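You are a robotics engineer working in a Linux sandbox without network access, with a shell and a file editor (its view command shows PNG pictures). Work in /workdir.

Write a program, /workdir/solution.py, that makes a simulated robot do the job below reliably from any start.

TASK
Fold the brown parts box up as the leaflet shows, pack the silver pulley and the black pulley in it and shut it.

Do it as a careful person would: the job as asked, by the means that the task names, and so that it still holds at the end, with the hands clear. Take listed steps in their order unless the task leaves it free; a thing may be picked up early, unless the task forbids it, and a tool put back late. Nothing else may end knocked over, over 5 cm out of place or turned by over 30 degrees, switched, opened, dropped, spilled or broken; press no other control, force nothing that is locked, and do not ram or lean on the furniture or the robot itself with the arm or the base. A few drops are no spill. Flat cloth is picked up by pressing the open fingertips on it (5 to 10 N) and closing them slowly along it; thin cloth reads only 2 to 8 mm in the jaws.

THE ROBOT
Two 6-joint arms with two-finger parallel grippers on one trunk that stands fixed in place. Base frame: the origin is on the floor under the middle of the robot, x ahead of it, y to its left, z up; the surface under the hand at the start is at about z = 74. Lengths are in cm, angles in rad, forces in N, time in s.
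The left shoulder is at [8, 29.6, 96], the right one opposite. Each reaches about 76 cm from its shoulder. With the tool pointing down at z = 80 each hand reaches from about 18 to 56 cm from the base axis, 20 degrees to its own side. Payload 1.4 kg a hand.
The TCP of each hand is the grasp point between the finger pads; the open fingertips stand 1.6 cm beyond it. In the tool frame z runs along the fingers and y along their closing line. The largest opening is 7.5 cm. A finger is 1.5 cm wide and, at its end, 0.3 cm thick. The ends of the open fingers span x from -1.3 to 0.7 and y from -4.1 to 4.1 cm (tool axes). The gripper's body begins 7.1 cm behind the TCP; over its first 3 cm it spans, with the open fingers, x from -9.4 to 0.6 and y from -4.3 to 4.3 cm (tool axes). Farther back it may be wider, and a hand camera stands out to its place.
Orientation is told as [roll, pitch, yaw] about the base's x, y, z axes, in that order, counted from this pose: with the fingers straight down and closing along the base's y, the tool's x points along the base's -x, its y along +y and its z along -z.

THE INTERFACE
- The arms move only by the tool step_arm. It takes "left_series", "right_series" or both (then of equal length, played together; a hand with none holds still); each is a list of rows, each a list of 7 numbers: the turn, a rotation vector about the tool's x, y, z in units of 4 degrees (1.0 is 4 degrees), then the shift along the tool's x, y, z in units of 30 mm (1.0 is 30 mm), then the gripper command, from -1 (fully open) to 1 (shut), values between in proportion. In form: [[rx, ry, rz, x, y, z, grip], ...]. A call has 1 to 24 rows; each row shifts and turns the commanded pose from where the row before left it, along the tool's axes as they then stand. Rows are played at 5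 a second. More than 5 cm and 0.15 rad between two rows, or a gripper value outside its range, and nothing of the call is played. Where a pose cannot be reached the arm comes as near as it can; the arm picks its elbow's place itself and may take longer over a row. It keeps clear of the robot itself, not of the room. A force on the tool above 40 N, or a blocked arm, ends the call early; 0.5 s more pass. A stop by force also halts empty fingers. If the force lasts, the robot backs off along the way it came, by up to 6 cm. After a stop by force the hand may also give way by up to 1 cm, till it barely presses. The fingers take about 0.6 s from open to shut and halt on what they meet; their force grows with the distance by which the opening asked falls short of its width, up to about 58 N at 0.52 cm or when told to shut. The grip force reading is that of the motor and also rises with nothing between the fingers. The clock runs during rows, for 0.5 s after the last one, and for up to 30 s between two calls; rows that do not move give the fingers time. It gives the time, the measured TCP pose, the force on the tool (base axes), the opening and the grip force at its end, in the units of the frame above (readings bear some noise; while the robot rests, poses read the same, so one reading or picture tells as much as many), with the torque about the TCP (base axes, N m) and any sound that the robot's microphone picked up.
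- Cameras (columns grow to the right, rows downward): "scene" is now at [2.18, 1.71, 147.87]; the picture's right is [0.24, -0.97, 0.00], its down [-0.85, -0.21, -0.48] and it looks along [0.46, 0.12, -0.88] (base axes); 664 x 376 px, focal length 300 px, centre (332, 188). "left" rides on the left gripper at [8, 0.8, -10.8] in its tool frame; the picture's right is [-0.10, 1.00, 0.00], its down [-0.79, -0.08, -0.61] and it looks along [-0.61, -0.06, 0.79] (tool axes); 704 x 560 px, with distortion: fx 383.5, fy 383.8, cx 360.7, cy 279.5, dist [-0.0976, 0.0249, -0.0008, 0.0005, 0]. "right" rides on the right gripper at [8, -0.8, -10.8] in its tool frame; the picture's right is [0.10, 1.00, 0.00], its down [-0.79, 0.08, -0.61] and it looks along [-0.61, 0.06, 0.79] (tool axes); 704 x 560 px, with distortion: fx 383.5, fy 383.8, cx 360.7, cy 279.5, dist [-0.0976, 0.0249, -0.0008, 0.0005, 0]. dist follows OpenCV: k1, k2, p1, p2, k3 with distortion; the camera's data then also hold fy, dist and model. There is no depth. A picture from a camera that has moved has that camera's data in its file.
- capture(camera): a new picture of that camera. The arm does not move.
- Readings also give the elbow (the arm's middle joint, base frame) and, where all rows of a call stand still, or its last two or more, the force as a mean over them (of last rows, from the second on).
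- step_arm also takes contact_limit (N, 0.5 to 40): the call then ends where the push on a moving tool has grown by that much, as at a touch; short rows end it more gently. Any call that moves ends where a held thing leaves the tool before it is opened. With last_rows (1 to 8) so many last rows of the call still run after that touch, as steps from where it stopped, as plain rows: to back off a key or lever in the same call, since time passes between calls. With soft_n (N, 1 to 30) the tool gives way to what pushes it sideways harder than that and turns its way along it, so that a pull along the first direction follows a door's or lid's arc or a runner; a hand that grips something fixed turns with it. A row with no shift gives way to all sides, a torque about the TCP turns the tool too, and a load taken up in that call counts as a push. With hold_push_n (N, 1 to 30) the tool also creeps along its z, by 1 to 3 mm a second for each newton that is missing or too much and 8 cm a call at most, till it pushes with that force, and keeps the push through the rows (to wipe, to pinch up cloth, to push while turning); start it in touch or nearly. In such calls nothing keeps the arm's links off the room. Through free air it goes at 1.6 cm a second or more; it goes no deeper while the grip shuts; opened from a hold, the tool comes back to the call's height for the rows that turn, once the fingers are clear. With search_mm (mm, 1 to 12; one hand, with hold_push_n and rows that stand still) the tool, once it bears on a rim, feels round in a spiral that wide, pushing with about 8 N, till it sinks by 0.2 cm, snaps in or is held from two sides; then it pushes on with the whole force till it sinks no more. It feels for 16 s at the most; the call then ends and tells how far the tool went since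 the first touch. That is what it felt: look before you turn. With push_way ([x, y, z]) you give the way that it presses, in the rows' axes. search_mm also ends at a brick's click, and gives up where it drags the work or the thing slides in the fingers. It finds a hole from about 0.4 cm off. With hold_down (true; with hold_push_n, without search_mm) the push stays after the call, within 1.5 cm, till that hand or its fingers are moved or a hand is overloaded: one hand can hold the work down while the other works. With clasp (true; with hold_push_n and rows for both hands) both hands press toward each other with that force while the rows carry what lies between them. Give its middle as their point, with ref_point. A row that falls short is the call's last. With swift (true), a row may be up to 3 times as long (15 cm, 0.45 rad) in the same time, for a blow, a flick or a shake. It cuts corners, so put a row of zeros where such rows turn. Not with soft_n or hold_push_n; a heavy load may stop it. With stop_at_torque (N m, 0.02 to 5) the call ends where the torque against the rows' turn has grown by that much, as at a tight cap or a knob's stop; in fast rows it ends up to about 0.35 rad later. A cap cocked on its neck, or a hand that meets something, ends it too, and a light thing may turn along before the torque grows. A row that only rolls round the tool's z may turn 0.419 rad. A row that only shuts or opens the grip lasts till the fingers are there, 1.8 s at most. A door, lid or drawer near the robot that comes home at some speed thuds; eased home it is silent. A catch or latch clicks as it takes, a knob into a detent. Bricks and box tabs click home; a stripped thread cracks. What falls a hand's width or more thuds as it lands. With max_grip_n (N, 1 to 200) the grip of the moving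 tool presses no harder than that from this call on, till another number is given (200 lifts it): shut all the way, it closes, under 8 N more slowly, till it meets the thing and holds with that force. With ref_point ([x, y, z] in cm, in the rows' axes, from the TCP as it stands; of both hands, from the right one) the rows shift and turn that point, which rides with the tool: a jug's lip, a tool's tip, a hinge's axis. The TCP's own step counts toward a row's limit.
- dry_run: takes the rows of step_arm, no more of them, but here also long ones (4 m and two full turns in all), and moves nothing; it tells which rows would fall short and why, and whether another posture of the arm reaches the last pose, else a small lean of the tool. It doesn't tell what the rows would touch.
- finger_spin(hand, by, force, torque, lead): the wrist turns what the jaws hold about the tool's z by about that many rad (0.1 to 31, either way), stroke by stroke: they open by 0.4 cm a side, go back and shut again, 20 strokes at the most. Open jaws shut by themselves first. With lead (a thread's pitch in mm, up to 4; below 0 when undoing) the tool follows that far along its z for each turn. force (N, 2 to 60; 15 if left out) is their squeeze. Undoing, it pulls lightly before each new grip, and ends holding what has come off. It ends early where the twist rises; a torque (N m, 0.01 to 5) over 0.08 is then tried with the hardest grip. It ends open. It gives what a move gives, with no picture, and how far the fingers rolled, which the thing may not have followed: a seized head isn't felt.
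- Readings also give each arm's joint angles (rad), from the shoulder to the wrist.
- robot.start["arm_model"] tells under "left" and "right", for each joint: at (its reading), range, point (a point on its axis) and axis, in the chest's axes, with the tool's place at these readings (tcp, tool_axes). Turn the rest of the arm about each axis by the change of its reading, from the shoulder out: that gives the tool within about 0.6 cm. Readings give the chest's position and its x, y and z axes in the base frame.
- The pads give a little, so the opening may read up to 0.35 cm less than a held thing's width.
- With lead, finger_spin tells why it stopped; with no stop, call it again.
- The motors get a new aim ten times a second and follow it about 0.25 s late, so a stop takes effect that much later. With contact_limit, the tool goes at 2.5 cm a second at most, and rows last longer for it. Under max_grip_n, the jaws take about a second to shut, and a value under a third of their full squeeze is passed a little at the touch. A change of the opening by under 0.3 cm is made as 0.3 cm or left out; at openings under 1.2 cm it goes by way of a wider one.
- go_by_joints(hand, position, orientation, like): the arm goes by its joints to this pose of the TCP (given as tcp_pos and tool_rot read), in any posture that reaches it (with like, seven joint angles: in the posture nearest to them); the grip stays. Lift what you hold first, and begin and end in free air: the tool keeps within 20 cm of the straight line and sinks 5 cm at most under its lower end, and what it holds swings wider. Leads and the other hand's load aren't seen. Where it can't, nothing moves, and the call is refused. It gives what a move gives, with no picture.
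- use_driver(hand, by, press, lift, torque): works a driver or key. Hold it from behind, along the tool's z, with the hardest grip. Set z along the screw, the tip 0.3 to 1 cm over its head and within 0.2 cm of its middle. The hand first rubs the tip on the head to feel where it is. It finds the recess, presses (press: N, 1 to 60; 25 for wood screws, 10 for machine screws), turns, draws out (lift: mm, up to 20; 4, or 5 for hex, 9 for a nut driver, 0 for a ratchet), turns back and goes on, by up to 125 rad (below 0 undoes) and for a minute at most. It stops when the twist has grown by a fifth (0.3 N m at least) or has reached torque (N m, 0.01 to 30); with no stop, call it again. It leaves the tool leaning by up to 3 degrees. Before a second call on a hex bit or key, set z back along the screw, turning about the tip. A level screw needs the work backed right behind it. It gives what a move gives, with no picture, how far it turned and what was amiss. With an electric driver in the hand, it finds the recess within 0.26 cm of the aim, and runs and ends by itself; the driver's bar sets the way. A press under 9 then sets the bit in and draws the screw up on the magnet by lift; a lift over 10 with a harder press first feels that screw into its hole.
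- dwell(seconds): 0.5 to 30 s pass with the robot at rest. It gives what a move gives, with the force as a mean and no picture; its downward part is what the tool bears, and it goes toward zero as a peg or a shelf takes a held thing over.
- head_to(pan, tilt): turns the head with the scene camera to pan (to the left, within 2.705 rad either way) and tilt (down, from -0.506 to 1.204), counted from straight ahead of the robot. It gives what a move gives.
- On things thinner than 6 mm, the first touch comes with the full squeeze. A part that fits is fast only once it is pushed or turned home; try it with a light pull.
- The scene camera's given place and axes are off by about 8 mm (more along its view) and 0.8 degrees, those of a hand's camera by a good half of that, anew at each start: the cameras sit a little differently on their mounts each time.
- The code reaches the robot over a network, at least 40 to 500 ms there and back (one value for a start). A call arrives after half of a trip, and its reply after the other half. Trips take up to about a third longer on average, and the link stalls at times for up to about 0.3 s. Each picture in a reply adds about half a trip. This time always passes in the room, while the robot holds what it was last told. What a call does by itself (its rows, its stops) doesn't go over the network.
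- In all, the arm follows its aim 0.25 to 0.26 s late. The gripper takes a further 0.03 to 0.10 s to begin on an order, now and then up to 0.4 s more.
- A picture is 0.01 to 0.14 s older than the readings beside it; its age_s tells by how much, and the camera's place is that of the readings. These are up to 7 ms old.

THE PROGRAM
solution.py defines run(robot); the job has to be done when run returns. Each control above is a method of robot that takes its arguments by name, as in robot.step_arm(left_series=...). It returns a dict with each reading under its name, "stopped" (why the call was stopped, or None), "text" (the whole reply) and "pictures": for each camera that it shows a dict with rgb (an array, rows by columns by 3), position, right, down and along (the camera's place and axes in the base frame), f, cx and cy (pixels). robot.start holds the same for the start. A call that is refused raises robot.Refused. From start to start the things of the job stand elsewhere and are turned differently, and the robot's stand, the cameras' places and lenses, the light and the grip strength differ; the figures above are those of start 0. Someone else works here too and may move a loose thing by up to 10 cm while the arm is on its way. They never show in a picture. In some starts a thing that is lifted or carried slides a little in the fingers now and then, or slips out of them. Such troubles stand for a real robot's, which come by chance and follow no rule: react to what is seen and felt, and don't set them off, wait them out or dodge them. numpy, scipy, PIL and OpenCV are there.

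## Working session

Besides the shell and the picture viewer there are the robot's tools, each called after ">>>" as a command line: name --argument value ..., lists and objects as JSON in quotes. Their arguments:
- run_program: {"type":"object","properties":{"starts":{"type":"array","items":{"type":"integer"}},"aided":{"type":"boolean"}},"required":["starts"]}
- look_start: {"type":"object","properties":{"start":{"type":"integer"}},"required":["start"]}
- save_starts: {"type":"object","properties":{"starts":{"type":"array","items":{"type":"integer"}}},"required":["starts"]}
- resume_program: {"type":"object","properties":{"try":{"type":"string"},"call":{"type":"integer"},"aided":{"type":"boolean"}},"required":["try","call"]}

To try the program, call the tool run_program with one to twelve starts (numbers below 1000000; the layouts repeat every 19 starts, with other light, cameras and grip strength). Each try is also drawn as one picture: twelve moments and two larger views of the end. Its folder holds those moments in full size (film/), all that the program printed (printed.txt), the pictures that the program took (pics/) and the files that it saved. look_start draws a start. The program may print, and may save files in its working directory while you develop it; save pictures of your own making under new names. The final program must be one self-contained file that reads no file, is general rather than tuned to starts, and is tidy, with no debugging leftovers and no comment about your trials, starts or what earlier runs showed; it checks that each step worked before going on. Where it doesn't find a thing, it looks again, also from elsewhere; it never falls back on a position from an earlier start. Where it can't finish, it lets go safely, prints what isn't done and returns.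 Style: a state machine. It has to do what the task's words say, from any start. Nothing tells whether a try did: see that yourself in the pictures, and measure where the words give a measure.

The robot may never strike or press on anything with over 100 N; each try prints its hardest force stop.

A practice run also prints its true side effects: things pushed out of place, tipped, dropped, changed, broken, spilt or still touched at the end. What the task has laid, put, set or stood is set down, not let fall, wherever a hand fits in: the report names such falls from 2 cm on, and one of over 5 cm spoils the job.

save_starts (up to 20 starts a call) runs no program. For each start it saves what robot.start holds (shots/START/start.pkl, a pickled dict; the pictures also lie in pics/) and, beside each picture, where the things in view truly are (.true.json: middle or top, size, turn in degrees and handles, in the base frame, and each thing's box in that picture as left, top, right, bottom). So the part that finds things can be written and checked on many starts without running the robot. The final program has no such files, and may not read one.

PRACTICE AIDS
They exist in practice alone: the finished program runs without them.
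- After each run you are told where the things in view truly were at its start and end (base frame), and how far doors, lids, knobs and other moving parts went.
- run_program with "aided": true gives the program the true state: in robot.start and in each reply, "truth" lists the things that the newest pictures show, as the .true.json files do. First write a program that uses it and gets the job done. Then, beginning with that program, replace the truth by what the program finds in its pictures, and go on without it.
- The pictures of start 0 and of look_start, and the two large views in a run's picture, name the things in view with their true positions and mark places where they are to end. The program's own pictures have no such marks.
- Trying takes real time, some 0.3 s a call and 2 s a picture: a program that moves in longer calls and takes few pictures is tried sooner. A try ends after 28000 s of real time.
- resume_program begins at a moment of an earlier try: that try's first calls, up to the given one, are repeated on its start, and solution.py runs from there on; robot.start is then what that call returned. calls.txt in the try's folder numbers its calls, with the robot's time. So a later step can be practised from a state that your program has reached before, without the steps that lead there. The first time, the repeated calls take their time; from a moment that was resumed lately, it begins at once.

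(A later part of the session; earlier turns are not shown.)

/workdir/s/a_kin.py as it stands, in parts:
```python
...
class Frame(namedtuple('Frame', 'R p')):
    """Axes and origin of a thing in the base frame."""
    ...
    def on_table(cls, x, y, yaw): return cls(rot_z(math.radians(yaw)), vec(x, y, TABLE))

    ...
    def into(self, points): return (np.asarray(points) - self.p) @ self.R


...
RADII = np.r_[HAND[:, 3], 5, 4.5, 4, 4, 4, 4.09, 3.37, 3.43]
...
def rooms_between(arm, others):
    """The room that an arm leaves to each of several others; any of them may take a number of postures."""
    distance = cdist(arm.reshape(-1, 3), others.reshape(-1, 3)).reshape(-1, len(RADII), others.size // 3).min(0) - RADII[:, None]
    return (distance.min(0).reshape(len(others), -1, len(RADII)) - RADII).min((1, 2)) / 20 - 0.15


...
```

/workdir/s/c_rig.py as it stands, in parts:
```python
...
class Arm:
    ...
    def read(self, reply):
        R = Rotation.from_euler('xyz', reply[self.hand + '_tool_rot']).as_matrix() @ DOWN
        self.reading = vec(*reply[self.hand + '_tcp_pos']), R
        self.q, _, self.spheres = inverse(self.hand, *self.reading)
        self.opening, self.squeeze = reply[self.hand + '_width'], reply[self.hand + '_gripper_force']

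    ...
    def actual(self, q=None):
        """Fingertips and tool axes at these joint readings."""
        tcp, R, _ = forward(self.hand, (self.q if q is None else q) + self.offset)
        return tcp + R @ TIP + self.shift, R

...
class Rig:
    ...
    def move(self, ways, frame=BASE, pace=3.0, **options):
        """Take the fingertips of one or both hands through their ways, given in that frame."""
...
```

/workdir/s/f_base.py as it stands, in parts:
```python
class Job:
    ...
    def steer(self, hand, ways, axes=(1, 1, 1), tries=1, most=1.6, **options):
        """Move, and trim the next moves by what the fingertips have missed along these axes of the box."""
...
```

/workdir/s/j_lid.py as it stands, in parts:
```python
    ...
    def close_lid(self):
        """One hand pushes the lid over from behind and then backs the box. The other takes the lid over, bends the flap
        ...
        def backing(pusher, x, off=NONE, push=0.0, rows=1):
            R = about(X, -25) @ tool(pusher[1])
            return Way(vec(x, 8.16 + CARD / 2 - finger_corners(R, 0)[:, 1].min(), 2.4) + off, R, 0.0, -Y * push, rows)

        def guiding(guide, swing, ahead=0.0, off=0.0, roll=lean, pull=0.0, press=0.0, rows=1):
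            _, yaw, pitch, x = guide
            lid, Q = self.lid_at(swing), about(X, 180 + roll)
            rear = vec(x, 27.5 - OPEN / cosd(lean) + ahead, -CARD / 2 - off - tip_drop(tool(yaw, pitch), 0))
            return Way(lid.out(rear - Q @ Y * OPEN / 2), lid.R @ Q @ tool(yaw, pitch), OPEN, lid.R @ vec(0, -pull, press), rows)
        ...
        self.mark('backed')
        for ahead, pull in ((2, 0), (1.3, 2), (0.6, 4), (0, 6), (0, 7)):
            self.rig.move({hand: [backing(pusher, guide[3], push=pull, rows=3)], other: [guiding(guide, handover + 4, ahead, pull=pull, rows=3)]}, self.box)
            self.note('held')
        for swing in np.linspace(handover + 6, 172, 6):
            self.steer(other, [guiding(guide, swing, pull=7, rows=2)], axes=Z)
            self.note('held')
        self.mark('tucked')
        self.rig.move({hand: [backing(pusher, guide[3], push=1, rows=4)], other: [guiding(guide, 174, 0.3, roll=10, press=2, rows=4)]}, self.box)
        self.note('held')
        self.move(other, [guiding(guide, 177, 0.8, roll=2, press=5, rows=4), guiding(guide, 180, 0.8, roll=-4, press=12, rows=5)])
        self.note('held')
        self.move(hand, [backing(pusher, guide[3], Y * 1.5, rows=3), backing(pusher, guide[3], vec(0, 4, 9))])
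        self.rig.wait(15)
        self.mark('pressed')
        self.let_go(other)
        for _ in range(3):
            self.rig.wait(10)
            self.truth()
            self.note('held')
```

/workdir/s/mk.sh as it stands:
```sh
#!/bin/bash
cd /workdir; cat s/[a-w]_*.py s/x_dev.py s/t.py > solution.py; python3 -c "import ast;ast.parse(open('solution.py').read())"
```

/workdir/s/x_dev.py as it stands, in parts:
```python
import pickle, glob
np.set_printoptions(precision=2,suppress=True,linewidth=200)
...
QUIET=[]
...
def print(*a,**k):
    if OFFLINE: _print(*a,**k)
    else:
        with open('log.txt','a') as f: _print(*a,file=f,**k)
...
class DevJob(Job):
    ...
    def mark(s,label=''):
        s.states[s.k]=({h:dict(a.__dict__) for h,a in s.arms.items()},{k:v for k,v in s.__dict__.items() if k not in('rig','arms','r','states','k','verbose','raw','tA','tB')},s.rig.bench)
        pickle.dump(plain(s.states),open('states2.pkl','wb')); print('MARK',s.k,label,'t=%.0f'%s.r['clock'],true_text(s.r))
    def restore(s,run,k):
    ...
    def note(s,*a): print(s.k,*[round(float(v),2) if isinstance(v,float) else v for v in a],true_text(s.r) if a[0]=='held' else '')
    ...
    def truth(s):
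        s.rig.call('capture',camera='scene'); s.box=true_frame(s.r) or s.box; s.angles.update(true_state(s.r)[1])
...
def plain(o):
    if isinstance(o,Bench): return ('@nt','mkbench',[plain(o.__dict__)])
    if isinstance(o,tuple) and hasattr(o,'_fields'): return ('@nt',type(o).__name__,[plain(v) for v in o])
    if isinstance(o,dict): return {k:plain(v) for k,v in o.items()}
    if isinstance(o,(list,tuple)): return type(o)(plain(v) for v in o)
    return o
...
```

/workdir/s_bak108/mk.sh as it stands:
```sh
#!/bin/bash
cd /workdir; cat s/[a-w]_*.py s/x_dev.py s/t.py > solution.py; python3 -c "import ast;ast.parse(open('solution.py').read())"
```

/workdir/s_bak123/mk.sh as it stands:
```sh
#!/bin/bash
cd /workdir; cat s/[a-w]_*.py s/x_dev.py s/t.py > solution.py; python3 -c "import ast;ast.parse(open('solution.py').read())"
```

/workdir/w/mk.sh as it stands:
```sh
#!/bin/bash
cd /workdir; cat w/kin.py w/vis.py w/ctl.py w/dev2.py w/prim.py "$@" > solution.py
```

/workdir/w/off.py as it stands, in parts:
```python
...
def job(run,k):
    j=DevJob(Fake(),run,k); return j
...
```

```bash
cd /workdir; ls runs/128*/film; python3 - <<'E'
import cv2,glob,numpy as np
fs=sorted(glob.glob('/workdir/runs/128*/film/*.png'))
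print(cv2.imread(fs[0]).shape)
ims=[cv2.imread(f) for f in fs[-5:-1]]
cv2.imwrite('/workdir/w/a.png',np.vstack([np.hstack(ims[:2]),np.hstack(ims[2:4])]))
E
```

```text
00_2060s.png
01_2064s.png
02_2072s.png
03_2124s.png
04_2124s.png
05_2159s.png
06_2160s.png
07_2161s.png
08_2238s.png
09_2260s.png
10_2260s.png
11_2260s.png
(400, 640, 3)
```

View /workdir/w/a.png

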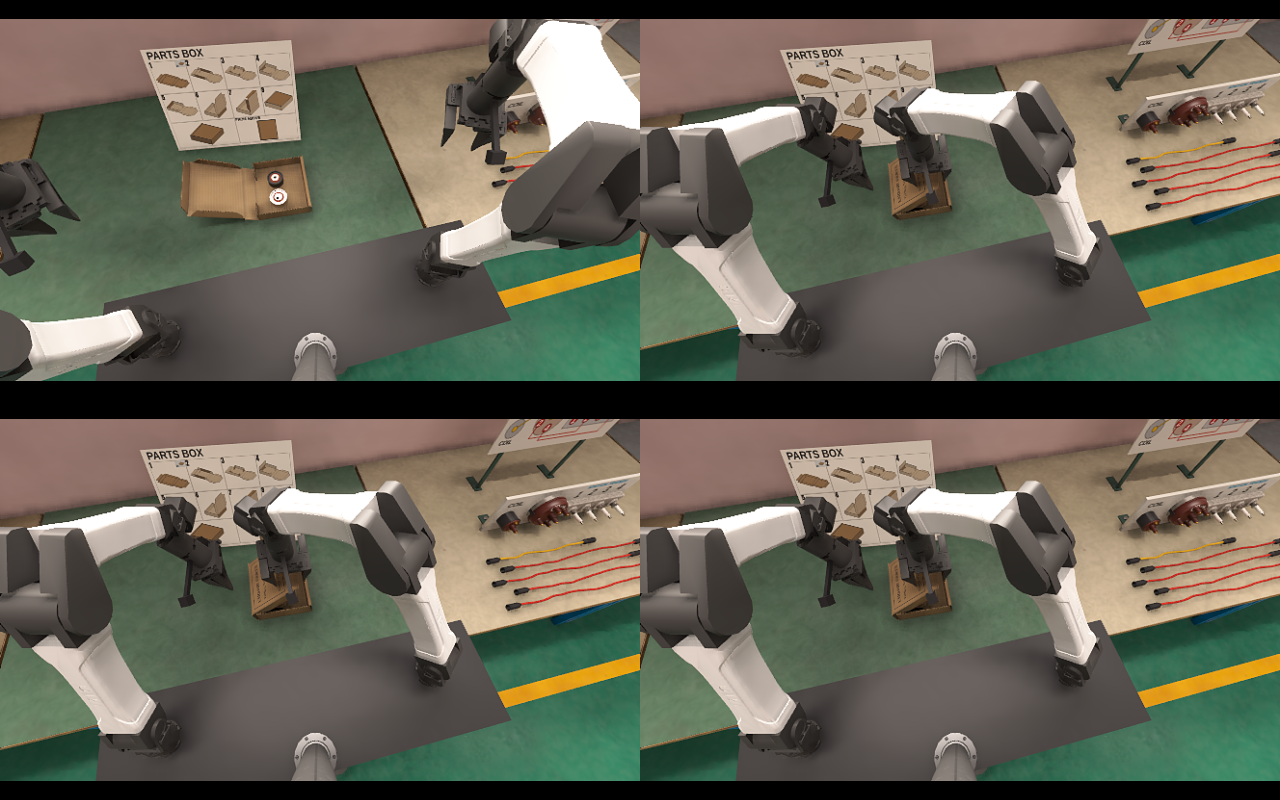

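```bash
cd /workdir; cat > w/e.py <<'E'
exec(open('/workdir/w/off.py').read())
for k in (869,873,884,888):
    j=job('128_start6',k); a=j.arms['right']; tip,R=a.actual(); B=Frame.on_table(41.8,0.5,-3.2)
    print(k,'w',a.opening,'goal',B.into(a.goal[0]),'act',B.into(tip),'fingers',B.into(tip+R[:,1]*a.opening/2),B.into(tip-R[:,1]*a.opening/2),'z',R[:,2]@B.R,'gz',a.goal[1][:,2]@B.R, 'trim',a.trim)
    a=j.arms['left']; print('   left',B.into(a.actual()[0]),B.into(a.goal[0]))
E
python3 w/e.py
```

```text
869 w 7.5 goal [-3.07 -2.55 14.29] act [-3.02 -2.7  14.39] fingers [-3.01  0.99 13.71] [-3.04 -6.39 15.08] z [ 0.17 -0.18 -0.97] gz [ 0.17 -0.19 -0.97] trim [0. 0. 0.]
   left [5.2  1.61 8.29] [4.93 2.13 7.39]
873 w 7.5 goal [-3.07 -5.02  9.37] act [-3.19 -4.93  9.31] fingers [-3.18 -1.22  8.75] [-3.2  -8.64  9.86] z [ 0.18 -0.15 -0.97] gz [ 0.17 -0.15 -0.97] trim [ 0.28 -0.3  -0.06]
   left [-3.3   8.99  1.82] [-3.08  8.94  2.4 ]
884 w 7.5 goal [-3.07 -3.03  4.85] act [-2.93 -2.61  4.99] fingers [-2.94  1.09  5.6 ] [-2.92 -6.31  4.37] z [ 0.17  0.16 -0.97] gz [ 0.17  0.14 -0.98] trim [ 0.28 -0.3  -0.64]
   left [-3.31  8.36  2.13] [-3.08  8.64  2.4 ]
888 w 7.52 goal [-3.07 -3.97  4.57] act [-3.03 -2.63  5.48] fingers [-3.    1.13  5.63] [-3.05 -6.39  5.34] z [ 0.14  0.04 -0.99] gz [ 0.17 -0.07 -0.98] trim [ 0.28 -0.3  -0.64]
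   left [-3.26 12.78 10.73] [-3.08 12.64 11.4 ]
```

```bash
cd /workdir; python3 - <<'E'
p='/workdir/s/j_lid.py'; s=open(p).read()
a=s.index("        self.rig.move({hand: [backing(pusher, guide[3], push=1, rows=4)]"); b=s.index("        self.move(hand, [backing(pusher, guide[3], Y * 1.5, rows=3)")
s=s[:a]+'''        self.rig.move({hand: [backing(pusher, guide[3], push=1, rows=4)], other: [guiding(guide, 173, 1.0, roll=14, rows=4)]}, self.box)
        self.note('held')
        for swing, ahead, roll, press in ((173, 1.8, 9, 0), (174, 2, 2, 0), (177, 2, -4, 2), (180, 2, -6, 6), (180, 2, -6, 14)):
            self.steer(other, [guiding(guide, swing, ahead, roll=roll, press=press, rows=4)], axes=Y)
            self.note('held')
'''+s[b:]
open(p,'w').write(s)
E
cat > s/t.py <<'E'
def run(robot):
    j=DevJob(robot,'128',859); QUIET[:]='LBE','RBE','LFE','RFE','FW','WT','IW','LS','RS'
    j.close_lid(); j.truth(); j.mark('closed')
E
sh s/mk.sh
```

```text
(no output)
```

>>> resume_program --try "128_start6" --call 859 --aided true

```text
start 6: the program ran to its end; ended at 2265 s after 41 calls; force stops 0; side effects: none; picture: runs/129_start6/film.png
truly, at the start (base frame, cm): brown parts box middle [34.8, 3.3, 74.1], turned -19.0 degrees; silver pulley middle [51.8, -10.0, 75.3], turned 134.0 degrees; brown parts box inside top [34.9, 3.5, 74.3], turned -19.0 degrees; black pulley middle [29.3, -18.9, 75.3], turned 109.0 degrees; brown parts box left back ear middle [27.6, 16.4, 74.1], turned to 0.0 degrees (shut 90.0, open 0.0); brown parts box back wall middle [38.1, 12.9, 74.1], turned to -0.0 degrees (shut 90.0, open 0.0); brown parts box left side middle [24.3, 6.9, 74.1], turned to 0.0 degrees (shut 90.0, open 0.0); brown parts box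 left lid wing middle [31.7, 25.5, 74.1], turned to 0.0 degrees (shut 90.0, open 0.0); brown parts box lid middle [41.2, 22.0, 74.1], turned to 0.0 degrees (shut 90.0, open 0.0); brown parts box inner wall middle [30.1, -10.5, 74.1], turned to 0.0 degrees (shut 90.0, open 0.0); brown parts box right back ear middle [48.6, 9.3, 74.1], turned to 0.0 degrees (shut 90.0, open 0.0); brown parts box left front ear middle [21.0, -2.8, 74.1], turned to 0.0 degrees (shut 90.0, open 0.0); brown parts box wall top middle [30.8, -8.4, 74.1], turned to 0.0 degrees (shut 90.0, open 0.0); brown parts box front wall middle [31.6, -6.3, 74.1], turned to -0.0 degrees (shut 90.0, open 0.0); brown parts box right side middle [45.3, -0.3, 74.1], turned to 0.0 degrees (shut 90.0, open 0.0); brown parts box right lid wing middle [50.9, 19.0, 74.1], turned to 0.0 degrees (shut 90.0, open 0.0)
truly, at the end (base frame, cm): brown parts box middle [41.7, -0.1, 74.1], turned -2.0 degrees; silver pulley middle [38.1, 1.3, 75.6], turned 148.0 degrees; brown parts box inside top [41.7, 0.1, 74.3], turned -2.0 degrees; black pulley middle [45.1, 1.3, 75.6], turned -174.0 degrees; brown parts box lid middle [42.3, 18.2, 79.8], turned to -0.6 degrees (shut 90.0, open 0.0); brown parts box left lid wing middle [33.8, 18.0, 81.2], turned to 97.3 degrees (shut 90.0, open 0.0); brown parts box wall top middle [41.4, -7.9, 78.1], turned to 82.3 degrees (shut 90.0, open 0.0); brown parts box left side middle [32.6, 0.2, 76.1], turned to 91.9 degrees (shut 90.0, open 0.0); brown parts box left front ear middle [34.8, -7.7, 76.0], turned to 89.5 degrees (shut 90.0, open 0.0); brown parts box lid flap middle [42.6, 25.1, 85.0], turned to 51.9 degrees (shut 90.0, open 0.0); brown parts box inner wall middle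 [41.4, -7.6, 76.2], turned to 96.6 degrees (shut 90.0, open 0.0); brown parts box back wall middle [42.0, 9.8, 75.1], turned to 29.5 degrees (shut 90.0, open 0.0); brown parts box front wall middle [41.4, -8.3, 76.1], turned to 89.3 degrees (shut 90.0, open 0.0); brown parts box left back ear middle [35.1, 8.0, 76.0], turned to 88.2 degrees (shut 90.0, open 0.0); brown parts box right lid wing middle [50.7, 17.4, 81.2], turned to 101.4 degrees (shut 90.0, open 0.0); brown parts box right back ear middle [48.8, 7.4, 76.0], turned to 93.2 degrees (shut 90.0, open 0.0)
truly, parts that move: brown parts box left back ear turns from 90 (shut) to 0 (open) degrees: 0 at the start, 0 to 88.3 on the way, 88.2 at the end; brown parts box back wall turns from 90 (shut) to 0 (open) degrees: -0 at the start, -0 to 29.7 on the way, 29.5 at the end; brown parts box left side turns from 90 (shut) to 0 (open) degrees: 0 at the start, 0 to 91.9 on the way, 91.9 at the end; brown parts box left lid wing turns from 90 (shut) to 0 (open) degrees: 0 at the start, 0 to 97.3 on the way, 97.3 at the end; brown parts box lid turns from 90 (shut) to 0 (open) degrees: 0 at the start, -0.6 to 0 on the way, -0.6 at the end; brown parts box inner wall turns from 90 (shut) to 0 (open) degrees: 0 at the start, 0 to 96.6 on the way, 96.6 at the end; brown parts box right back ear turns from 90 (shut) to 0 (open) degrees: 0 at the start, 0 to 93.2 on the way, 93.2 at the end; brown parts box left front ear turns from 90 (shut) to 0 (open) degrees: 0 at the start, 0 to 89.5 on the way, 89.5 at the end
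```

```bash
cd /workdir; cat runs/129*/log.txt | cut -c1-200 | tail -16
```

```text
881 held BW=30 LW=97 RW=101 B(41.7,0.6,74.1,-3.0,0)
882 held BW=30 LW=97 RW=101 B(41.7,0.6,74.1,-3.0,0)
883 held BW=30 LW=97 RW=101 B(41.7,0.6,74.1,-3.0,0)
884 held BW=30 LW=97 RW=101 B(41.7,0.6,74.1,-3.0,0)
MARK 884 tucked t=2202 BW=30 LW=97 RW=101 B(41.7,0.6,74.1,-3.0,0)
885 held BW=30 LW=97 RW=101 B(41.7,0.6,74.1,-3.0,0)
886 held BW=30 LW=97 RW=101 B(41.7,0.1,74.1,-2.0,0)
887 held BW=30 LW=97 RW=101 B(41.7,-0.1,74.1,-2.0,0)
888 held BW=30 LW=97 RW=101 B(41.7,-0.1,74.1,-2.0,0)
889 held BW=30 LW=97 RW=101 B(41.7,-0.1,74.1,-2.0,0)
890 held BW=30 LW=97 RW=101 B(41.7,-0.1,74.1,-2.0,0)
MARK 892 pressed t=2229 BW=30 LW=97 RW=101 FL=52 B(41.7,-0.1,74.1,-2.0,0)
895 held BW=30 LW=97 RW=101 FL=52 B(41.7,-0.1,74.1,-2.0,0)
897 held BW=30 LW=97 RW=101 FL=52 B(41.7,-0.1,74.1,-2.0,0)
899 held BW=30 LW=97 RW=101 FL=52 B(41.7,-0.1,74.1,-2.0,0)
MARK 900 closed t=2264 BW=30 LW=97 RW=101 FL=52 B(41.7,-0.1,74.1,-2.0,0)
```

```bash
cd /workdir; python3 - <<'E'
p='/workdir/s/x_dev.py'; s=open(p).read()
s=s.replace("s.states[s.k]=({h:dict(a.__dict__) for h,a in s.arms.items()},{k:v for k,v in s.__dict__.items() if k not in('rig','arms','r','states','k','verbose','raw','tA','tB')},s.rig.bench)\n        pickle.dump(plain(s.states),",
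"s.states[s.k]=copy.deepcopy(plain(({h:dict(a.__dict__) for h,a in s.arms.items()},{k:v for k,v in s.__dict__.items() if k not in('rig','arms','r','states','k','verbose','raw','tA','tB')},s.rig.bench)))\n        pickle.dump(s.states,")
s=s.replace("import pickle, glob","import pickle, glob, copy")
open(p,'w').write(s)
E
cat > s/t.py <<'E'
def run(robot):
    j=DevJob(robot,'128',859); QUIET[:]='LBE','RBE','LFE','RFE','FW','WT','IW','LS','RS'
    j.truth(); j.mark('go')
    j.close_lid(); j.truth(); j.mark('closed')
E
sh s/mk.sh; grep -c deepcopy solution.py
```

```text
1
```

>>> resume_program --try "128_start6" --call 859 --aided true

```text
start 6: the program ran to its end; ended at 2265 s after 42 calls; force stops 0; side effects: none; picture: runs/130_start6/film.png
truly, at the start (base frame, cm): brown parts box middle [34.8, 3.3, 74.1], turned -19.0 degrees; silver pulley middle [51.8, -10.0, 75.3], turned 134.0 degrees; brown parts box inside top [34.9, 3.5, 74.3], turned -19.0 degrees; black pulley middle [29.3, -18.9, 75.3], turned 109.0 degrees; brown parts box left back ear middle [27.6, 16.4, 74.1], turned to 0.0 degrees (shut 90.0, open 0.0); brown parts box back wall middle [38.1, 12.9, 74.1], turned to -0.0 degrees (shut 90.0, open 0.0); brown parts box left side middle [24.3, 6.9, 74.1], turned to 0.0 degrees (shut 90.0, open 0.0); brown parts box left lid wing middle [31.7, 25.5, 74.1], turned to 0.0 degrees (shut 90.0, open 0.0); brown parts box lid middle [41.2, 22.0, 74.1], turned to 0.0 degrees (shut 90.0, open 0.0); brown parts box inner wall middle [30.1, -10.5, 74.1], turned to 0.0 degrees (shut 90.0, open 0.0); brown parts box right back ear middle [48.6, 9.3, 74.1], turned to 0.0 degrees (shut 90.0, open 0.0); brown parts box left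 front ear middle [21.0, -2.8, 74.1], turned to 0.0 degrees (shut 90.0, open 0.0); brown parts box wall top middle [30.8, -8.4, 74.1], turned to 0.0 degrees (shut 90.0, open 0.0); brown parts box front wall middle [31.6, -6.3, 74.1], turned to -0.0 degrees (shut 90.0, open 0.0); brown parts box right side middle [45.3, -0.3, 74.1], turned to 0.0 degrees (shut 90.0, open 0.0); brown parts box right lid wing middle [50.9, 19.0, 74.1], turned to 0.0 degrees (shut 90.0, open 0.0)
truly, at the end (base frame, cm): brown parts box middle [41.8, 0.5, 74.1], turned -3.0 degrees; brown parts box inside top [41.8, 0.6, 74.3], turned -3.0 degrees; brown parts box wall top middle [41.4, -7.4, 78.1], turned to 82.3 degrees (shut 90.0, open 0.0); brown parts box lid middle [41.8, 1.2, 77.7], turned to 95.4 degrees (shut 90.0, open 0.0); brown parts box back wall middle [42.2, 8.7, 76.1], turned to 87.0 degrees (shut 90.0, open 0.0); brown parts box inner wall middle [41.4, -7.0, 76.2], turned to 96.6 degrees (shut 90.0, open 0.0); brown parts box left lid wing middle [33.3, 1.4, 76.2], turned to 97.3 degrees (shut 90.0, open 0.0); brown parts box left side middle [32.7, 0.9, 76.1], turned to 91.9 degrees (shut 90.0, open 0.0); brown parts box lid flap middle [41.4, -6.5, 75.9], turned to 84.0 degrees (shut 90.0, open 0.0); brown parts box front wall middle [41.4, -7.7, 76.1], turned to 89.3 degrees (shut 90.0, open 0.0); brown parts box right lid wing middle [50.2, 0.6, 76.3], turned to 100.6 degrees (shut 90.0, open 0.0); brown parts box right side middle [50.9, 0.0, 76.1], turned to 91.9 degrees (shut 90.0, open 0.0); leaflet middle [71.7, 10.3, 87.3], turned -97.0 degrees
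truly, parts that move: brown parts box left back ear turns from 90 (shut) to 0 (open) degrees: 0 at the start, 0 to 90.9 on the way, 89.4 at the end; brown parts box back wall turns from 90 (shut) to 0 (open) degrees: -0 at the start, -0 to 90.7 on the way, 87 at the end; brown parts box left side turns from 90 (shut) to 0 (open) degrees: 0 at the start, 0 to 91.9 on the way, 91.9 at the end; brown parts box left lid wing turns from 90 (shut) to 0 (open) degrees: 0 at the start, 0 to 97.3 on the way, 97.3 at the end; brown parts box lid turns from 90 (shut) to 0 (open) degrees: 0 at the start, -0.4 to 95.5 on the way, 95.4 at the end; brown parts box inner wall turns from 90 (shut) to 0 (open) degrees: 0 at the start, 0 to 96.6 on the way, 96.6 at the end; brown parts box right back ear turns from 90 (shut) to 0 (open) degrees: 0 at the start, 0 to 93.2 on the way, 89.4 at the end; brown parts box left front ear turns from 90 (shut) to 0 (open) degrees: 0 at the start, 0 to 0 on the way, 0 at the end
```

```bash
cd /workdir; cat runs/130*/log.txt | cut -c1-200 | tail -16
```

```text
882 held BW=84 LID=78 LW=97 RW=101 FL=110 B(41.8,0.5,74.1,-3.0,0)
883 held BW=85 LID=80 LW=97 RW=101 FL=110 B(41.8,0.5,74.1,-3.0,0)
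884 held BW=85 LID=82 LW=97 RW=101 FL=110 B(41.8,0.5,74.1,-3.0,0)
885 held BW=86 LID=84 LW=97 RW=101 FL=110 B(41.8,0.5,74.1,-3.0,0)
MARK 885 tucked t=2203 BW=86 LID=84 LW=97 RW=101 FL=110 B(41.8,0.5,74.1,-3.0,0)
886 held BW=88 LID=83 LW=97 RW=101 FL=108 B(41.8,0.5,74.1,-3.0,0)
887 held BW=90 LID=80 LW=97 RW=101 FL=95 B(41.8,0.5,74.1,-3.0,0)
888 held BW=91 LID=82 LW=97 RW=101 FL=95 B(41.8,0.5,74.1,-3.0,0)
889 held BW=91 LID=89 LW=97 RW=101 FL=91 B(41.8,0.5,74.1,-3.0,0)
890 held BW=90 LID=92 LW=97 RW=101 FL=88 B(41.8,0.5,74.1,-3.0,0)
891 held BW=88 LID=94 LW=97 RW=101 FL=85 B(41.8,0.5,74.1,-3.0,0)
MARK 893 pressed t=2229 BW=87 LID=96 LW=97 RW=101 FL=84 B(41.8,0.5,74.1,-3.0,0)
896 held BW=87 LID=95 LW=97 RW=101 FL=84 BNone
898 held BW=87 LID=95 LW=97 RW=101 FL=84 BNone
900 held BW=87 LID=95 LW=97 RW=101 FL=84 BNone
MARK 901 closed t=2265 BW=87 LID=95 LW=97 RW=101 FL=84 BNone
```

```bash
cd /workdir; for s in 9 0 7; do echo == $s; grep -n "NOTE" runs/125_start$s/log.txt | cut -c1-290 | head -12; done
```

```text
== 9
66:   NOTE 155 stopped in row 9 (left hand): the arm was blocked (hand on something outside); the commanded pose is now the measured one
83:   NOTE 208 left hand out of reach, approached as far as the arm can: row 5 (row 5: the arm would meet the other arm; short by 0.9 cm and 0.035 rad)
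86:   NOTE 209 left hand out of reach, approached as far as the arm can: row 6 (row 6: the arm would meet the other arm; short by 1.3 cm and 0.0 rad)
== 0
73:   NOTE 183 right hand out of reach, approached as far as the arm can: row 11 (row 11: the arm would meet the robot's body; short by 1.6 cm and 0.052 rad)
76:   NOTE 184 right hand out of reach, approached as far as the arm can: row 6 (row 6: the arm would meet the robot's body; short by 1.3 cm and 0.0 rad)
79:   NOTE 185 right hand out of reach, approached as far as the arm can: row 6 (row 6: the arm would meet the robot's body; short by 1.3 cm and 0.0 rad)
== 7
72:   NOTE 188 stopped in row 16 (left hand): the arm was blocked; the commanded pose is now the measured one
79:   NOTE 203 stopped in row 7 (left hand): the force on the tool passed its limit at 40 N (the readings are from after the stop); the commanded pose is now the measured one
160:   NOTE 429 stopped in row 2 (left hand): the force on the tool passed its limit at 40 N (the readings are from after the stop); the commanded pose is now the measured one
177:   NOTE 469 stopped in row 8 (right hand): the arm was blocked; the commanded pose is now the measured one
184:   NOTE 484 stopped in row 1 (left hand): the force on the tool passed its limit at 40 N (the readings are from after the stop); the commanded pose is now the measured one
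```

```bash
cd /workdir; sed -n '/MARK 151/,$p' runs/125_start7/log.txt | grep -v "sighting\|true box\|ring \|NOTE" | cut -c1-210 | head -75
```

```text
MARK 151 > raise the sides t=343  B(41.6,9.2,74.2,0.0,0)
151 worth the right side 0.18 
151 pinch right side left [9.15 4.   0.3 ] 0.0 
160 held right side 3.53 RS=36 B(41.6,9.2,74.1,0.0,0)
  see 163 left [-0.16 -1.08 -0.24] 212/0.95 327/0.61 RS=18
MARK 163 right side t=374 RS=16 B(41.6,9.2,74.2,0.0,0)
163 worth the right side 0.16 
163 thumb left [9.15 1.5  0.15] 0.2 [-0.   -0.93  0.37] [-0.   -0.37 -0.93] [-3.   -4.    0.63] 
173 touch -0.0 -0.49 
raise the sides: the move was cut short (stopped in row 16 (left hand): the arm was blocked; the commanded pose is now the measured one)
MARK 188 setback t=419 RS=119 RFE=-7 RBE=-7 B(41.4,9.2,74.1,1.0,0)
  see 195 None [-0.42 -0.91  0.  ] 518/0.69 LS=10 RS=73 BAD RBE -0 true -7 BAD LS 10 true 0 BAD RS 73 true 79
195 worth the left side 0.22 
195 pinch left side left [-9.15  4.    0.3 ] 0.0 
  see 198 left [-0.44 -1.12 -0.15] 251/0.68 268/0.74 BAD RS 74 true 79 BAD RBE -0 true -7 BAD RFE -0 true -7
raise the sides: the move was cut short (stopped in row 7 (left hand): the force on the tool passed its limit at 40 N (the readings are from after the stop); the commanded pose is now the measured one)
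MARK 203 setback t=457 LS=6 RS=79 RFE=-7 RBE=-7 B(41.0,9.5,74.2,8.0,0)
  see 207 None [-0.3  -0.89  0.  ] 518/0.67 LS=5 RS=73 BAD RBE -0 true -7 BAD RS 73 true 79
207 worth the left side 0.17 
207 pinch left side left [-9.15 -2.    0.3 ] -12.0 
  see 210 left [-0.42 -1.2  -0.11] 212/0.81 254/0.66 BAD RBE -0 true -7
216 held left side 3.43 LS=44 RS=79 RFE=-7 RBE=-7 B(41.7,9.7,74.1,9.0,0)
  see 219 left [-0.37 -1.18 -0.03] 187/0.82 221/0.64 LS=22 BAD RBE -0 true -7
MARK 219 left side t=491 LS=21 RS=79 RFE=-7 RBE=-7 B(41.8,9.8,74.2,9.0,0)
219 worth the left side 0.06 
219 thumb right [-9.15 -1.5   0.15] 0.05 [ 0.01 -0.99 -0.15] [ 0.15  0.15 -0.98] [3.   4.   0.58] 
  see 227 right [-0.31 -0.45  0.02] 126/0.81 333/0.57 BAD RBE -0 true -7
229 touch -0.68 -0.98 
249 held LS=161 RS=79 LFE=-79 RFE=-7 LBE=-79 RBE=-7 B(42.4,10.0,74.1,11.0,0)
254 held LS=97 RS=79 LFE=-45 RFE=-7 LBE=-45 RBE=-7 B(42.4,10.0,74.1,11.0,0)
  see 258 right [-0.08 -0.68 -0.1 ] 193/0.58 284/0.64 LS=98 LFE=-40 LBE=-30 BAD RBE -0 true -7 BAD LFE -40 true -45 BAD LBE -30 true -45
MARK 258 left side t=567 LS=96 RS=79 LFE=-45 RFE=-7 LBE=-45 RBE=-7 B(42.4,10.0,74.2,11.0,0)
MARK 258 > fold the ears t=567 LS=96 RS=79 LFE=-45 RFE=-7 LBE=-45 RBE=-7 B(42.4,10.0,74.2,11.0,0)
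258 worth the left front ear 0.08 
258 ear right left [-4.  14.   0.3] [ 0.3   0.3  -0.91] [ 0.05 -0.95 -0.3 ] [-0.2, 0.2, 0.8, 1.2] 0.3 0.14 
  see 265 right [-0.3  -0.73 -0.05] 391/0.44 359/0.64 BAD RBE -0 true -7 BAD RS 75 true 79
273 held left front ear LS=95 LFE=95 RFE=-7 LBE=-45 RBE=-7 B(42.6,10.5,74.1,12.0,0)
  see 277 right [-0.48 -0.55 -0.11] 364/0.61 356/0.64 LFE=98 BAD RBE -0 true -7
MARK 277 left front ear t=616 LS=95 LFE=95 RFE=-7 LBE=-45 RBE=-7 B(42.6,10.5,74.2,12.0,0)
277 relocate the right front ear -0.35 [41.5  5.   0. ] 0.08 
277 drag 1 True 0.2 {'right': array([-3.  , -2.  ,  0.45]), 'left': array([ 0. , 20. ,  0.3])} 
  see 294 None [-0.17 -0.92  0.  ] 490/0.74 BAD RBE -0 true -7
MARK 294 dragged t=663 LS=95 LBE=-45 RBE=-7 B(42.0,6.5,74.2,4.0,0)
294 relocate the right front ear -0.03 [41.5  5.   0. ] 0.09 
294 relocate the right front ear -0.03 [41.5  5.   0. ] 0.09 
294 worth the right front ear -0.03 
294 ear right left [-4.  14.   0.3] [ 0.3   0.3  -0.91] [-0.85  0.52 -0.11] [1.1, 0.6, -0.2, -0.7] 0 0.25 
  see 301 right [ 0.12 -1.17 -0.77] 153/0.63 429/0.68 BAD RBE -0 true -7
309 held right front ear LS=95 RS=73 LFE=95 RFE=150 LBE=-45 RBE=-7 B(42.0,6.5,74.1,4.0,0)
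  see 313 right [-0.23 -1.14 -0.18] 171/0.48 423/0.65 RFE=90 BAD LFE 99 true 95 BAD RBE -0 true -7
MARK 313 right front ear t=707 LS=95 RS=73 LFE=95 RFE=90 LBE=-45 RBE=-7 B(42.0,6.5,74.2,4.0,0)
313 worth the left back ear 0.09 
313 ear left right [  4.  -12.    0.3] [ 0.17 -0.17 -0.97] [-0.51 -0.86  0.06] [0.6, -0.1, -0.2, 0.0] 0 0.13 
  see 320 left [-0.09 -0.79 -0.08] 351/0.46 279/0.71 BAD RBE -0 true -7
328 held left back ear LS=92 RS=73 LFE=55 RFE=90 LBE=139 RBE=-7 B(42.3,5.7,74.2,3.0,0)
  see 332 left [-0.01 -0.64 -0.14] 332/0.59 422/0.73 LBE=81 BAD RBE -0 true -7 BAD LFE 98 true 55
MARK 332 left back ear t=753 LS=92 RS=73 LFE=55 RFE=90 LBE=82 RBE=-7 B(42.3,5.8,74.2,3.0,0)
332 worth the right back ear 0.05 
332 ear left right [ -4.  -12.    0.3] [-0.   -0.42 -0.91] [-0.87 -0.45  0.21] [0.6, 0.0, -0.6, -0.4] 0 0.13 
  see 339 left [-0.02 -0.66 -0.27] 207/0.32 403/0.64 BAD RBE -0 true -7
347 held right back ear LS=92 RS=73 LFE=55 RFE=90 RBE=149 B(42.3,5.6,74.2,3.0,0)
  see 351 left [ 0.04 -0.72 -0.18] 251/0.49 405/0.68 RBE=92
MARK 351 right back ear t=799 LS=92 RS=73 LFE=55 RFE=90 RBE=89 B(42.3,5.6,74.2,3.0,0)
351 worth the left side 0.22 
358 held left side LS=91 RS=73 LFE=55 RFE=90 RBE=89 B(42.3,5.5,74.2,3.0,0)
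  see 361 left [-0.54 -0.98  0.03] 257/0.62 154/0.73 LS=95 BAD LS 95 true 91
361 worth the right side 0.18 
  see 364 left [-0.2  -1.09 -0.18] 436/0.42 427/0.47 BAD LBE 75 true 82
367 held right side LS=91 RS=92 LFE=55 RFE=90 LBE=82 RBE=89 B(42.0,5.5,74.2,3.0,0)
  see 370 left [ 0.79 -0.5   0.73] 350/0.40 424/0.44 RS=96 BAD RS 96 true 79
MARK 370 > bend the hem t=835 LS=91 RS=79 LFE=55 RFE=90 LBE=82 RBE=89 B(41.6,5.5,74.2,3.0,0)
370 worth the inner wall 0.13 
370 pinch inner wall left [ -3.   -12.73   0.3 ] -12.0 
379 held inner wall 3.23 LS=91 RS=79 LFE=55 RFE=90 RBE=89 WT=4 IW=33 B(41.6,5.4,74.2,3.0,0)
  see 382 left [ 0.21 -0.96 -0.06] 238/0.51 171/0.74 IW=18 WT=-4 BAD RFE 84 true 90
```

```bash
cd /workdir; ls s_bak108; grep -n "    def " s_bak108/e_job.py | tr '\n' ' ' | cut -c1-1500; sed -n '/    def lift(/,/    def bear_on/p' s_bak108/e_job.py | head -90
```

```text
a_kin.py
b_box.py
c_rig.py
d_eye.py
e_job.py
mk.sh
t.py
x_dev.py
13:    def __init__(self, fold, hand, along, flip, pitch): 20:    def way(self, roll, width, press=0.0, rows=1, jaws=None, lift=0.0): 25:    def keys(self): return [self.way(0, 6, lift=7), self.way(-6, 6, lift=-2), self.way(ROLL + 4, 4, lift=-4), self.way(0, 6), self.way(ROLL, 4)] 27:    def edge(self, angle, short=0.0): 32:    def touching(self, angle, height, short=0.0): 38:    def inner_finger(self, tip, R, width): 63:    def __init__(self, hand, yaw, pitch, x): self.hand, self.R, self.x = hand, tool(yaw, pitch), x 65:    def way(self, wall, lean, width, push=NONE, rows=1, back=0.0, jaws=None): 69:    def on_hem(self, hem, push=NONE, rows=1): 81:    def __init__(self, name, side, hand, R, follow): 85:    def touch(self, angle, height): 95:    def way(self, angle, push=0.0, lift=0.0, rows=1, height=None): 99:    def penalty(self): return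 sum(weight * max(0, self.touch(angle, 1.5)[3] + 0.15) for angle, weight in ((10, 0.15), (40, 0.08), (85, 0.08), (130, 0.03))) 109:    def __init__(self, robot): 115:    def angle(self, name): 120:    def view(self, camera): 127:    def sense(self, hand=None, changed=()): 145:    def rate(self, options, avoid=()): 159:    def worth(room, penalty): return np.where(room > LEAST_ROOM, np.minimum(room, 0.22) - 2 * np.maximum(0, COMFORT - room) - penalty, -np.inf) 161:    def best(self, options, avoid=()): 165:    def best_pair(self, first, second, avoid=(), second_avoid=()): 178:    def choose(self, plan, what, good=0.1): 185:            def mer
    def lift(self, name):
        """Raise a panel that is just off the mat by rolling the hand with its edge held on the outer finger."""
        pinch, now, press = self.pinch_at(name), self.angle(name), 26
        hand, arm, height = pinch.hand, self.arms[pinch.hand], pinch.edge(now)[1]
        pinch.inset = np.clip(OPEN - 0.7 - self.reach_out(name), 0.9, pinch.fold.inset)
        roll = min(2, 3 * height - 1.5)
        self.land(pinch, name, roll, OPEN, press)
        width = pinch.inset + pinch.edge(now)[0]
        self.move(hand, [pinch.way(roll, width, press, 3, jaws=width - 1), pinch.way(roll, width, press, 4, jaws=width - 1)], max_grip_n=GRIP)
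        for roll in range(8, 34, 5):
            width = arm.opening - 0.01 * roll
            self.move(hand, [pinch.way(roll, width, press, 4, jaws=width - 1)])
        self.rig.wait(10)
        self.note('held', name)
        self.leave_pinch(pinch, name, roll, arm.opening, press, 75)

    def fold(self, name, angle):
        """Bend a panel that stands well up over to that angle and hold it there, so that the crease sets."""
        pinch, now, press = self.pinch_at(name), self.angle(name), 22
        hand, arm, (out, height) = pinch.hand, self.arms[pinch.hand], pinch.edge(min(now, 90))
        pinch.inset = min(pinch.fold.inset, 6.7 - out)
        self.land(pinch, name, 3, min(OPEN, pinch.inset + max(out, 0.3) + 1), press)

        def inner_finger(): return pinch.inner_finger(self.box.into(arm.actual()[0]), self.box.R.T @ arm.actual()[1], arm.opening)
        def short(): return max(0.9, pinch.fold.length - CARD - pinch.inset * sind(ROLL))
        def touching(at):
            if at > 120:
                return pinch.touching(at, 0, short())
            roll, width = pinch.touching(at, np.interp(at, (min(now + 30, 90), 120), (height, short())))
            return min(roll, ROLL), width
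        bias = inner_finger() - pinch.inset
        for stage in np.array_split(np.linspace(now + 5, angle, int((angle - now) / 5)), int((angle - now) / 17)):
            pinch.inset = min(inner_finger() - bias, pinch.inset)
            self.move(hand, [pinch.way(roll + 2, width, press, 2) for roll, width in map(touching, stage)])
        roll, width = touching(angle)
        self.rig.wait(15)
        self.note('held', name, arm.opening, arm.squeeze)
        self.leave_pinch(pinch, name, roll, width, press, 0.75 * angle)

    def crease(self, name, goal, most):
        """Work on a panel till it stays at the goal angle, bending it no farther than `most`."""
        for _ in range(8):
            now = self.angle(name)
            if now >= goal:
                return
            if now < 9:
                self.bite(name)
            elif now < 30 or name == 'front wall':
                self.lift(name)
            else:
                self.fold(name, most)
            self.mark(name)
        raise Setback(f'the {name} does not stay up')

    def bear_on(self, name, force):
```

```bash
cd /workdir; sed -n '66,82p' runs/125_start0/log.txt | cut -c1-200;  sed -n '60,88p' runs/125_start9/log.txt | grep -v NOTE| cut -c1-200; cat > w/e.py <<'E'
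exec(open('/workdir/w/off.py').read())
for run,ks in (('125_start0',(183,184,185)),('125_start9',(208,209))):
  for k in ks:
    try: j=job(run,k)
    except KeyError: continue
    for h,a in j.arms.items():
        s=a.spheres; dx, dz = s[..., 0] - 17.6, np.abs(s[..., 2] - 83.5) - 2.8
        g=np.hypot(np.maximum(dx, 0), np.maximum(dz, 0)) + np.minimum(np.maximum(dx, dz), 0) - RADII
        print(run,k,h,a.reading[0],a.reading[1][:,0],a.reading[1][:,2],'q',a.q,'gap',g.min().round(1),g.argmin(),s[g.argmin()],'shift',a.shift)
    print('between',(rooms_between(j.arms['left'].spheres,j.arms['right'].spheres[None])+.15)*20)
E
python3 w/e.py
```

```text
167 worth the right side 0.22 
167 pinch right side left [9.15 4.   0.3 ] 0.0 
176 held right side 3.56 RS=35 B(39.4,7.3,74.1,3.0,0)
  see 179 left [-0.19  1.28 -0.11] 241/0.86 342/0.77 RS=17
MARK 179 right side t=403 RS=16 B(39.1,7.4,74.1,3.0,0)
179 worth the right side 0.12 
179 thumb left [9.15 1.5  0.15] 0.2 [-0.   -0.93  0.37] [-0.   -0.37 -0.93] [-3.   -4.    0.63] 
   NOTE 183 right hand out of reach, approached as far as the arm can: row 11 (row 11: the arm would meet the robot's body; short by 1.6 cm and 0.052 rad)
raise the sides: the move was cut short (out of reach)
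MARK 183 setback t=418 RS=16 B(39.1,7.4,74.1,3.0,0)
   NOTE 184 right hand out of reach, approached as far as the arm can: row 6 (row 6: the arm would meet the robot's body; short by 1.3 cm and 0.0 rad)
raise the sides: the move was cut short (out of reach)
MARK 184 setback t=419 RS=16 B(39.1,7.4,74.1,3.0,0)
   NOTE 185 right hand out of reach, approached as far as the arm can: row 6 (row 6: the arm would meet the robot's body; short by 1.3 cm and 0.0 rad)
raise the sides: the move was cut short (out of reach)
MARK 185 setback t=421 RS=16 B(39.1,7.4,74.1,3.0,0)
145 sighting right 0.93 [-0.08 -0.59 -0.47] [-0.45  0.24  0.08] 
147 calibrated right 4.8 [-0.35  0.83  0.27 -3.02  0.83  0.45] [-1.19  0.41  0.83] 14 [0.17 0.04 0.63] 
147   true box [0.08 0.38 0.  ] -0.36 
MARK 147 > raise the sides t=340  B(39.9,8.2,74.2,-4.0,0)
147 worth the right side 0.22 
147 pinch right side left [9.15 4.   0.3 ] 0.0 
raise the sides: the move was cut short (stopped in row 9 (left hand): the arm was blocked (hand on something outside); the commanded pose is now the measured one)
MARK 155 setback t=359  B(38.8,8.2,74.2,-4.0,0)
  see 159 None [-0.09  0.37  0.  ] 441/0.77 LS=10 RS=6 BAD LS 10 true 0
159 worth the right side 0.21 
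159 pinch right side left [9.15 4.   0.3 ] 0.0 
167 held right side 0.0 RS=5 B(38.8,8.2,74.1,-4.0,0)
  see 170 left [ 0.    0.63 -0.07] 154/0.78 385/0.69 RS=7
MARK 170 right side t=395 RS=5 B(38.7,8.2,74.2,-4.0,0)
170 worth the right side 0.21 
170 pinch right side left [9.15 4.   0.3 ] 0.0 
179 held right side 3.51 RS=39 B(38.6,8.2,74.1,-4.0,0)
  see 182 left [ 0.04  0.77 -0.11] 154/0.86 379/0.69 RS=19
MARK 182 right side t=422 RS=18 B(38.6,8.2,74.1,-4.0,0)
182 worth the right side 0.15 
182 thumb left [9.15 1.5  0.15] 0.2 [-0.   -0.93  0.37] [-0.   -0.37 -0.93] [-3.   -4.    0.63] 
192 touch -0.0 -0.34 
raise the sides: the move was cut short (out of reach)
MARK 208 setback t=467 RS=137 RFE=-5 RBE=-5 B(38.5,8.2,74.1,-3.0,0)
raise the sides: the move was cut short (out of reach)
MARK 209 setback t=469 RS=138 RFE=-8 RBE=-8 B(38.5,8.2,74.1,-3.0,0)
125_start0 183 left [ 29.14  41.34 101.97] [-0.88 -0.41 -0.24] [ 0.21  0.11 -0.97] q [-0.45 -0.1   1.75  1.25  1.58 -0.01] gap 18.6 0 [ 28.98  42.37 102.45] shift [0.08 2.05 0.28]
125_start0 183 right [33.79  5.32 76.55] [-0.89  0.03 -0.45] [ 0.45  0.11 -0.89] q [0.94 0.7  1.8  0.27 1.88 0.89] gap 1.7 5 [19.8   5.9  81.78] shift [0.99 1.94 0.08]
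between [28.74]
125_start0 184 left [ 29.14  41.34 101.97] [-0.88 -0.41 -0.24] [ 0.21  0.11 -0.97] q [-0.45 -0.1   1.75  1.25  1.58 -0.01] gap 18.6 0 [ 28.98  42.37 102.45] shift [0.08 2.05 0.28]
125_start0 184 right [33.75  5.35 76.55] [-0.89  0.02 -0.45] [ 0.45  0.11 -0.89] q [0.95 0.7  1.8  0.27 1.88 0.89] gap 1.7 5 [19.76  5.9  81.78] shift [0.99 1.94 0.08]
between [28.71]
125_start0 185 left [ 29.14  41.34 101.96] [-0.88 -0.42 -0.24] [ 0.21  0.11 -0.97] q [-0.45 -0.1   1.75  1.25  1.58 -0.01] gap 18.6 0 [ 28.98  42.37 102.44] shift [0.08 2.05 0.28]
125_start0 185 right [33.77  5.34 76.55] [-0.89  0.03 -0.45] [ 0.45  0.11 -0.89] q [0.95 0.7  1.79 0.27 1.88 0.89] gap 1.7 5 [19.78  5.92 81.78] shift [0.99 1.94 0.08]
between [28.73]
125_start9 208 left [45.67  9.89 76.84] [-0.13 -0.92  0.37] [-0.02 -0.37 -0.93] q [0.24 0.83 1.65 0.58 1.2  1.69] gap 22.3 2 [41.23 14.92 82.14] shift [-1.78  1.07  0.43]
125_start9 208 right [34.7   3.7  75.55] [-0.8  -0.43 -0.42] [ 0.38  0.18 -0.91] q [0.9  0.73 1.79 0.23 1.76 0.38] gap 3.7 5 [21.78 -1.29 81.17] shift [-1.19  0.41  0.83]
between [4.26]
125_start9 209 left [45.66  9.89 76.83] [-0.13 -0.92  0.37] [-0.02 -0.37 -0.93] q [0.24 0.83 1.66 0.58 1.2  1.69] gap 22.3 2 [41.22 14.92 82.13] shift [-1.78  1.07  0.43]
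125_start9 209 right [34.7   3.7  75.55] [-0.8  -0.43 -0.42] [ 0.38  0.18 -0.91] q [0.9  0.73 1.79 0.23 1.76 0.38] gap 3.7 5 [21.78 -1.29 81.17] shift [-1.19  0.41  0.83]
between [4.25]
```

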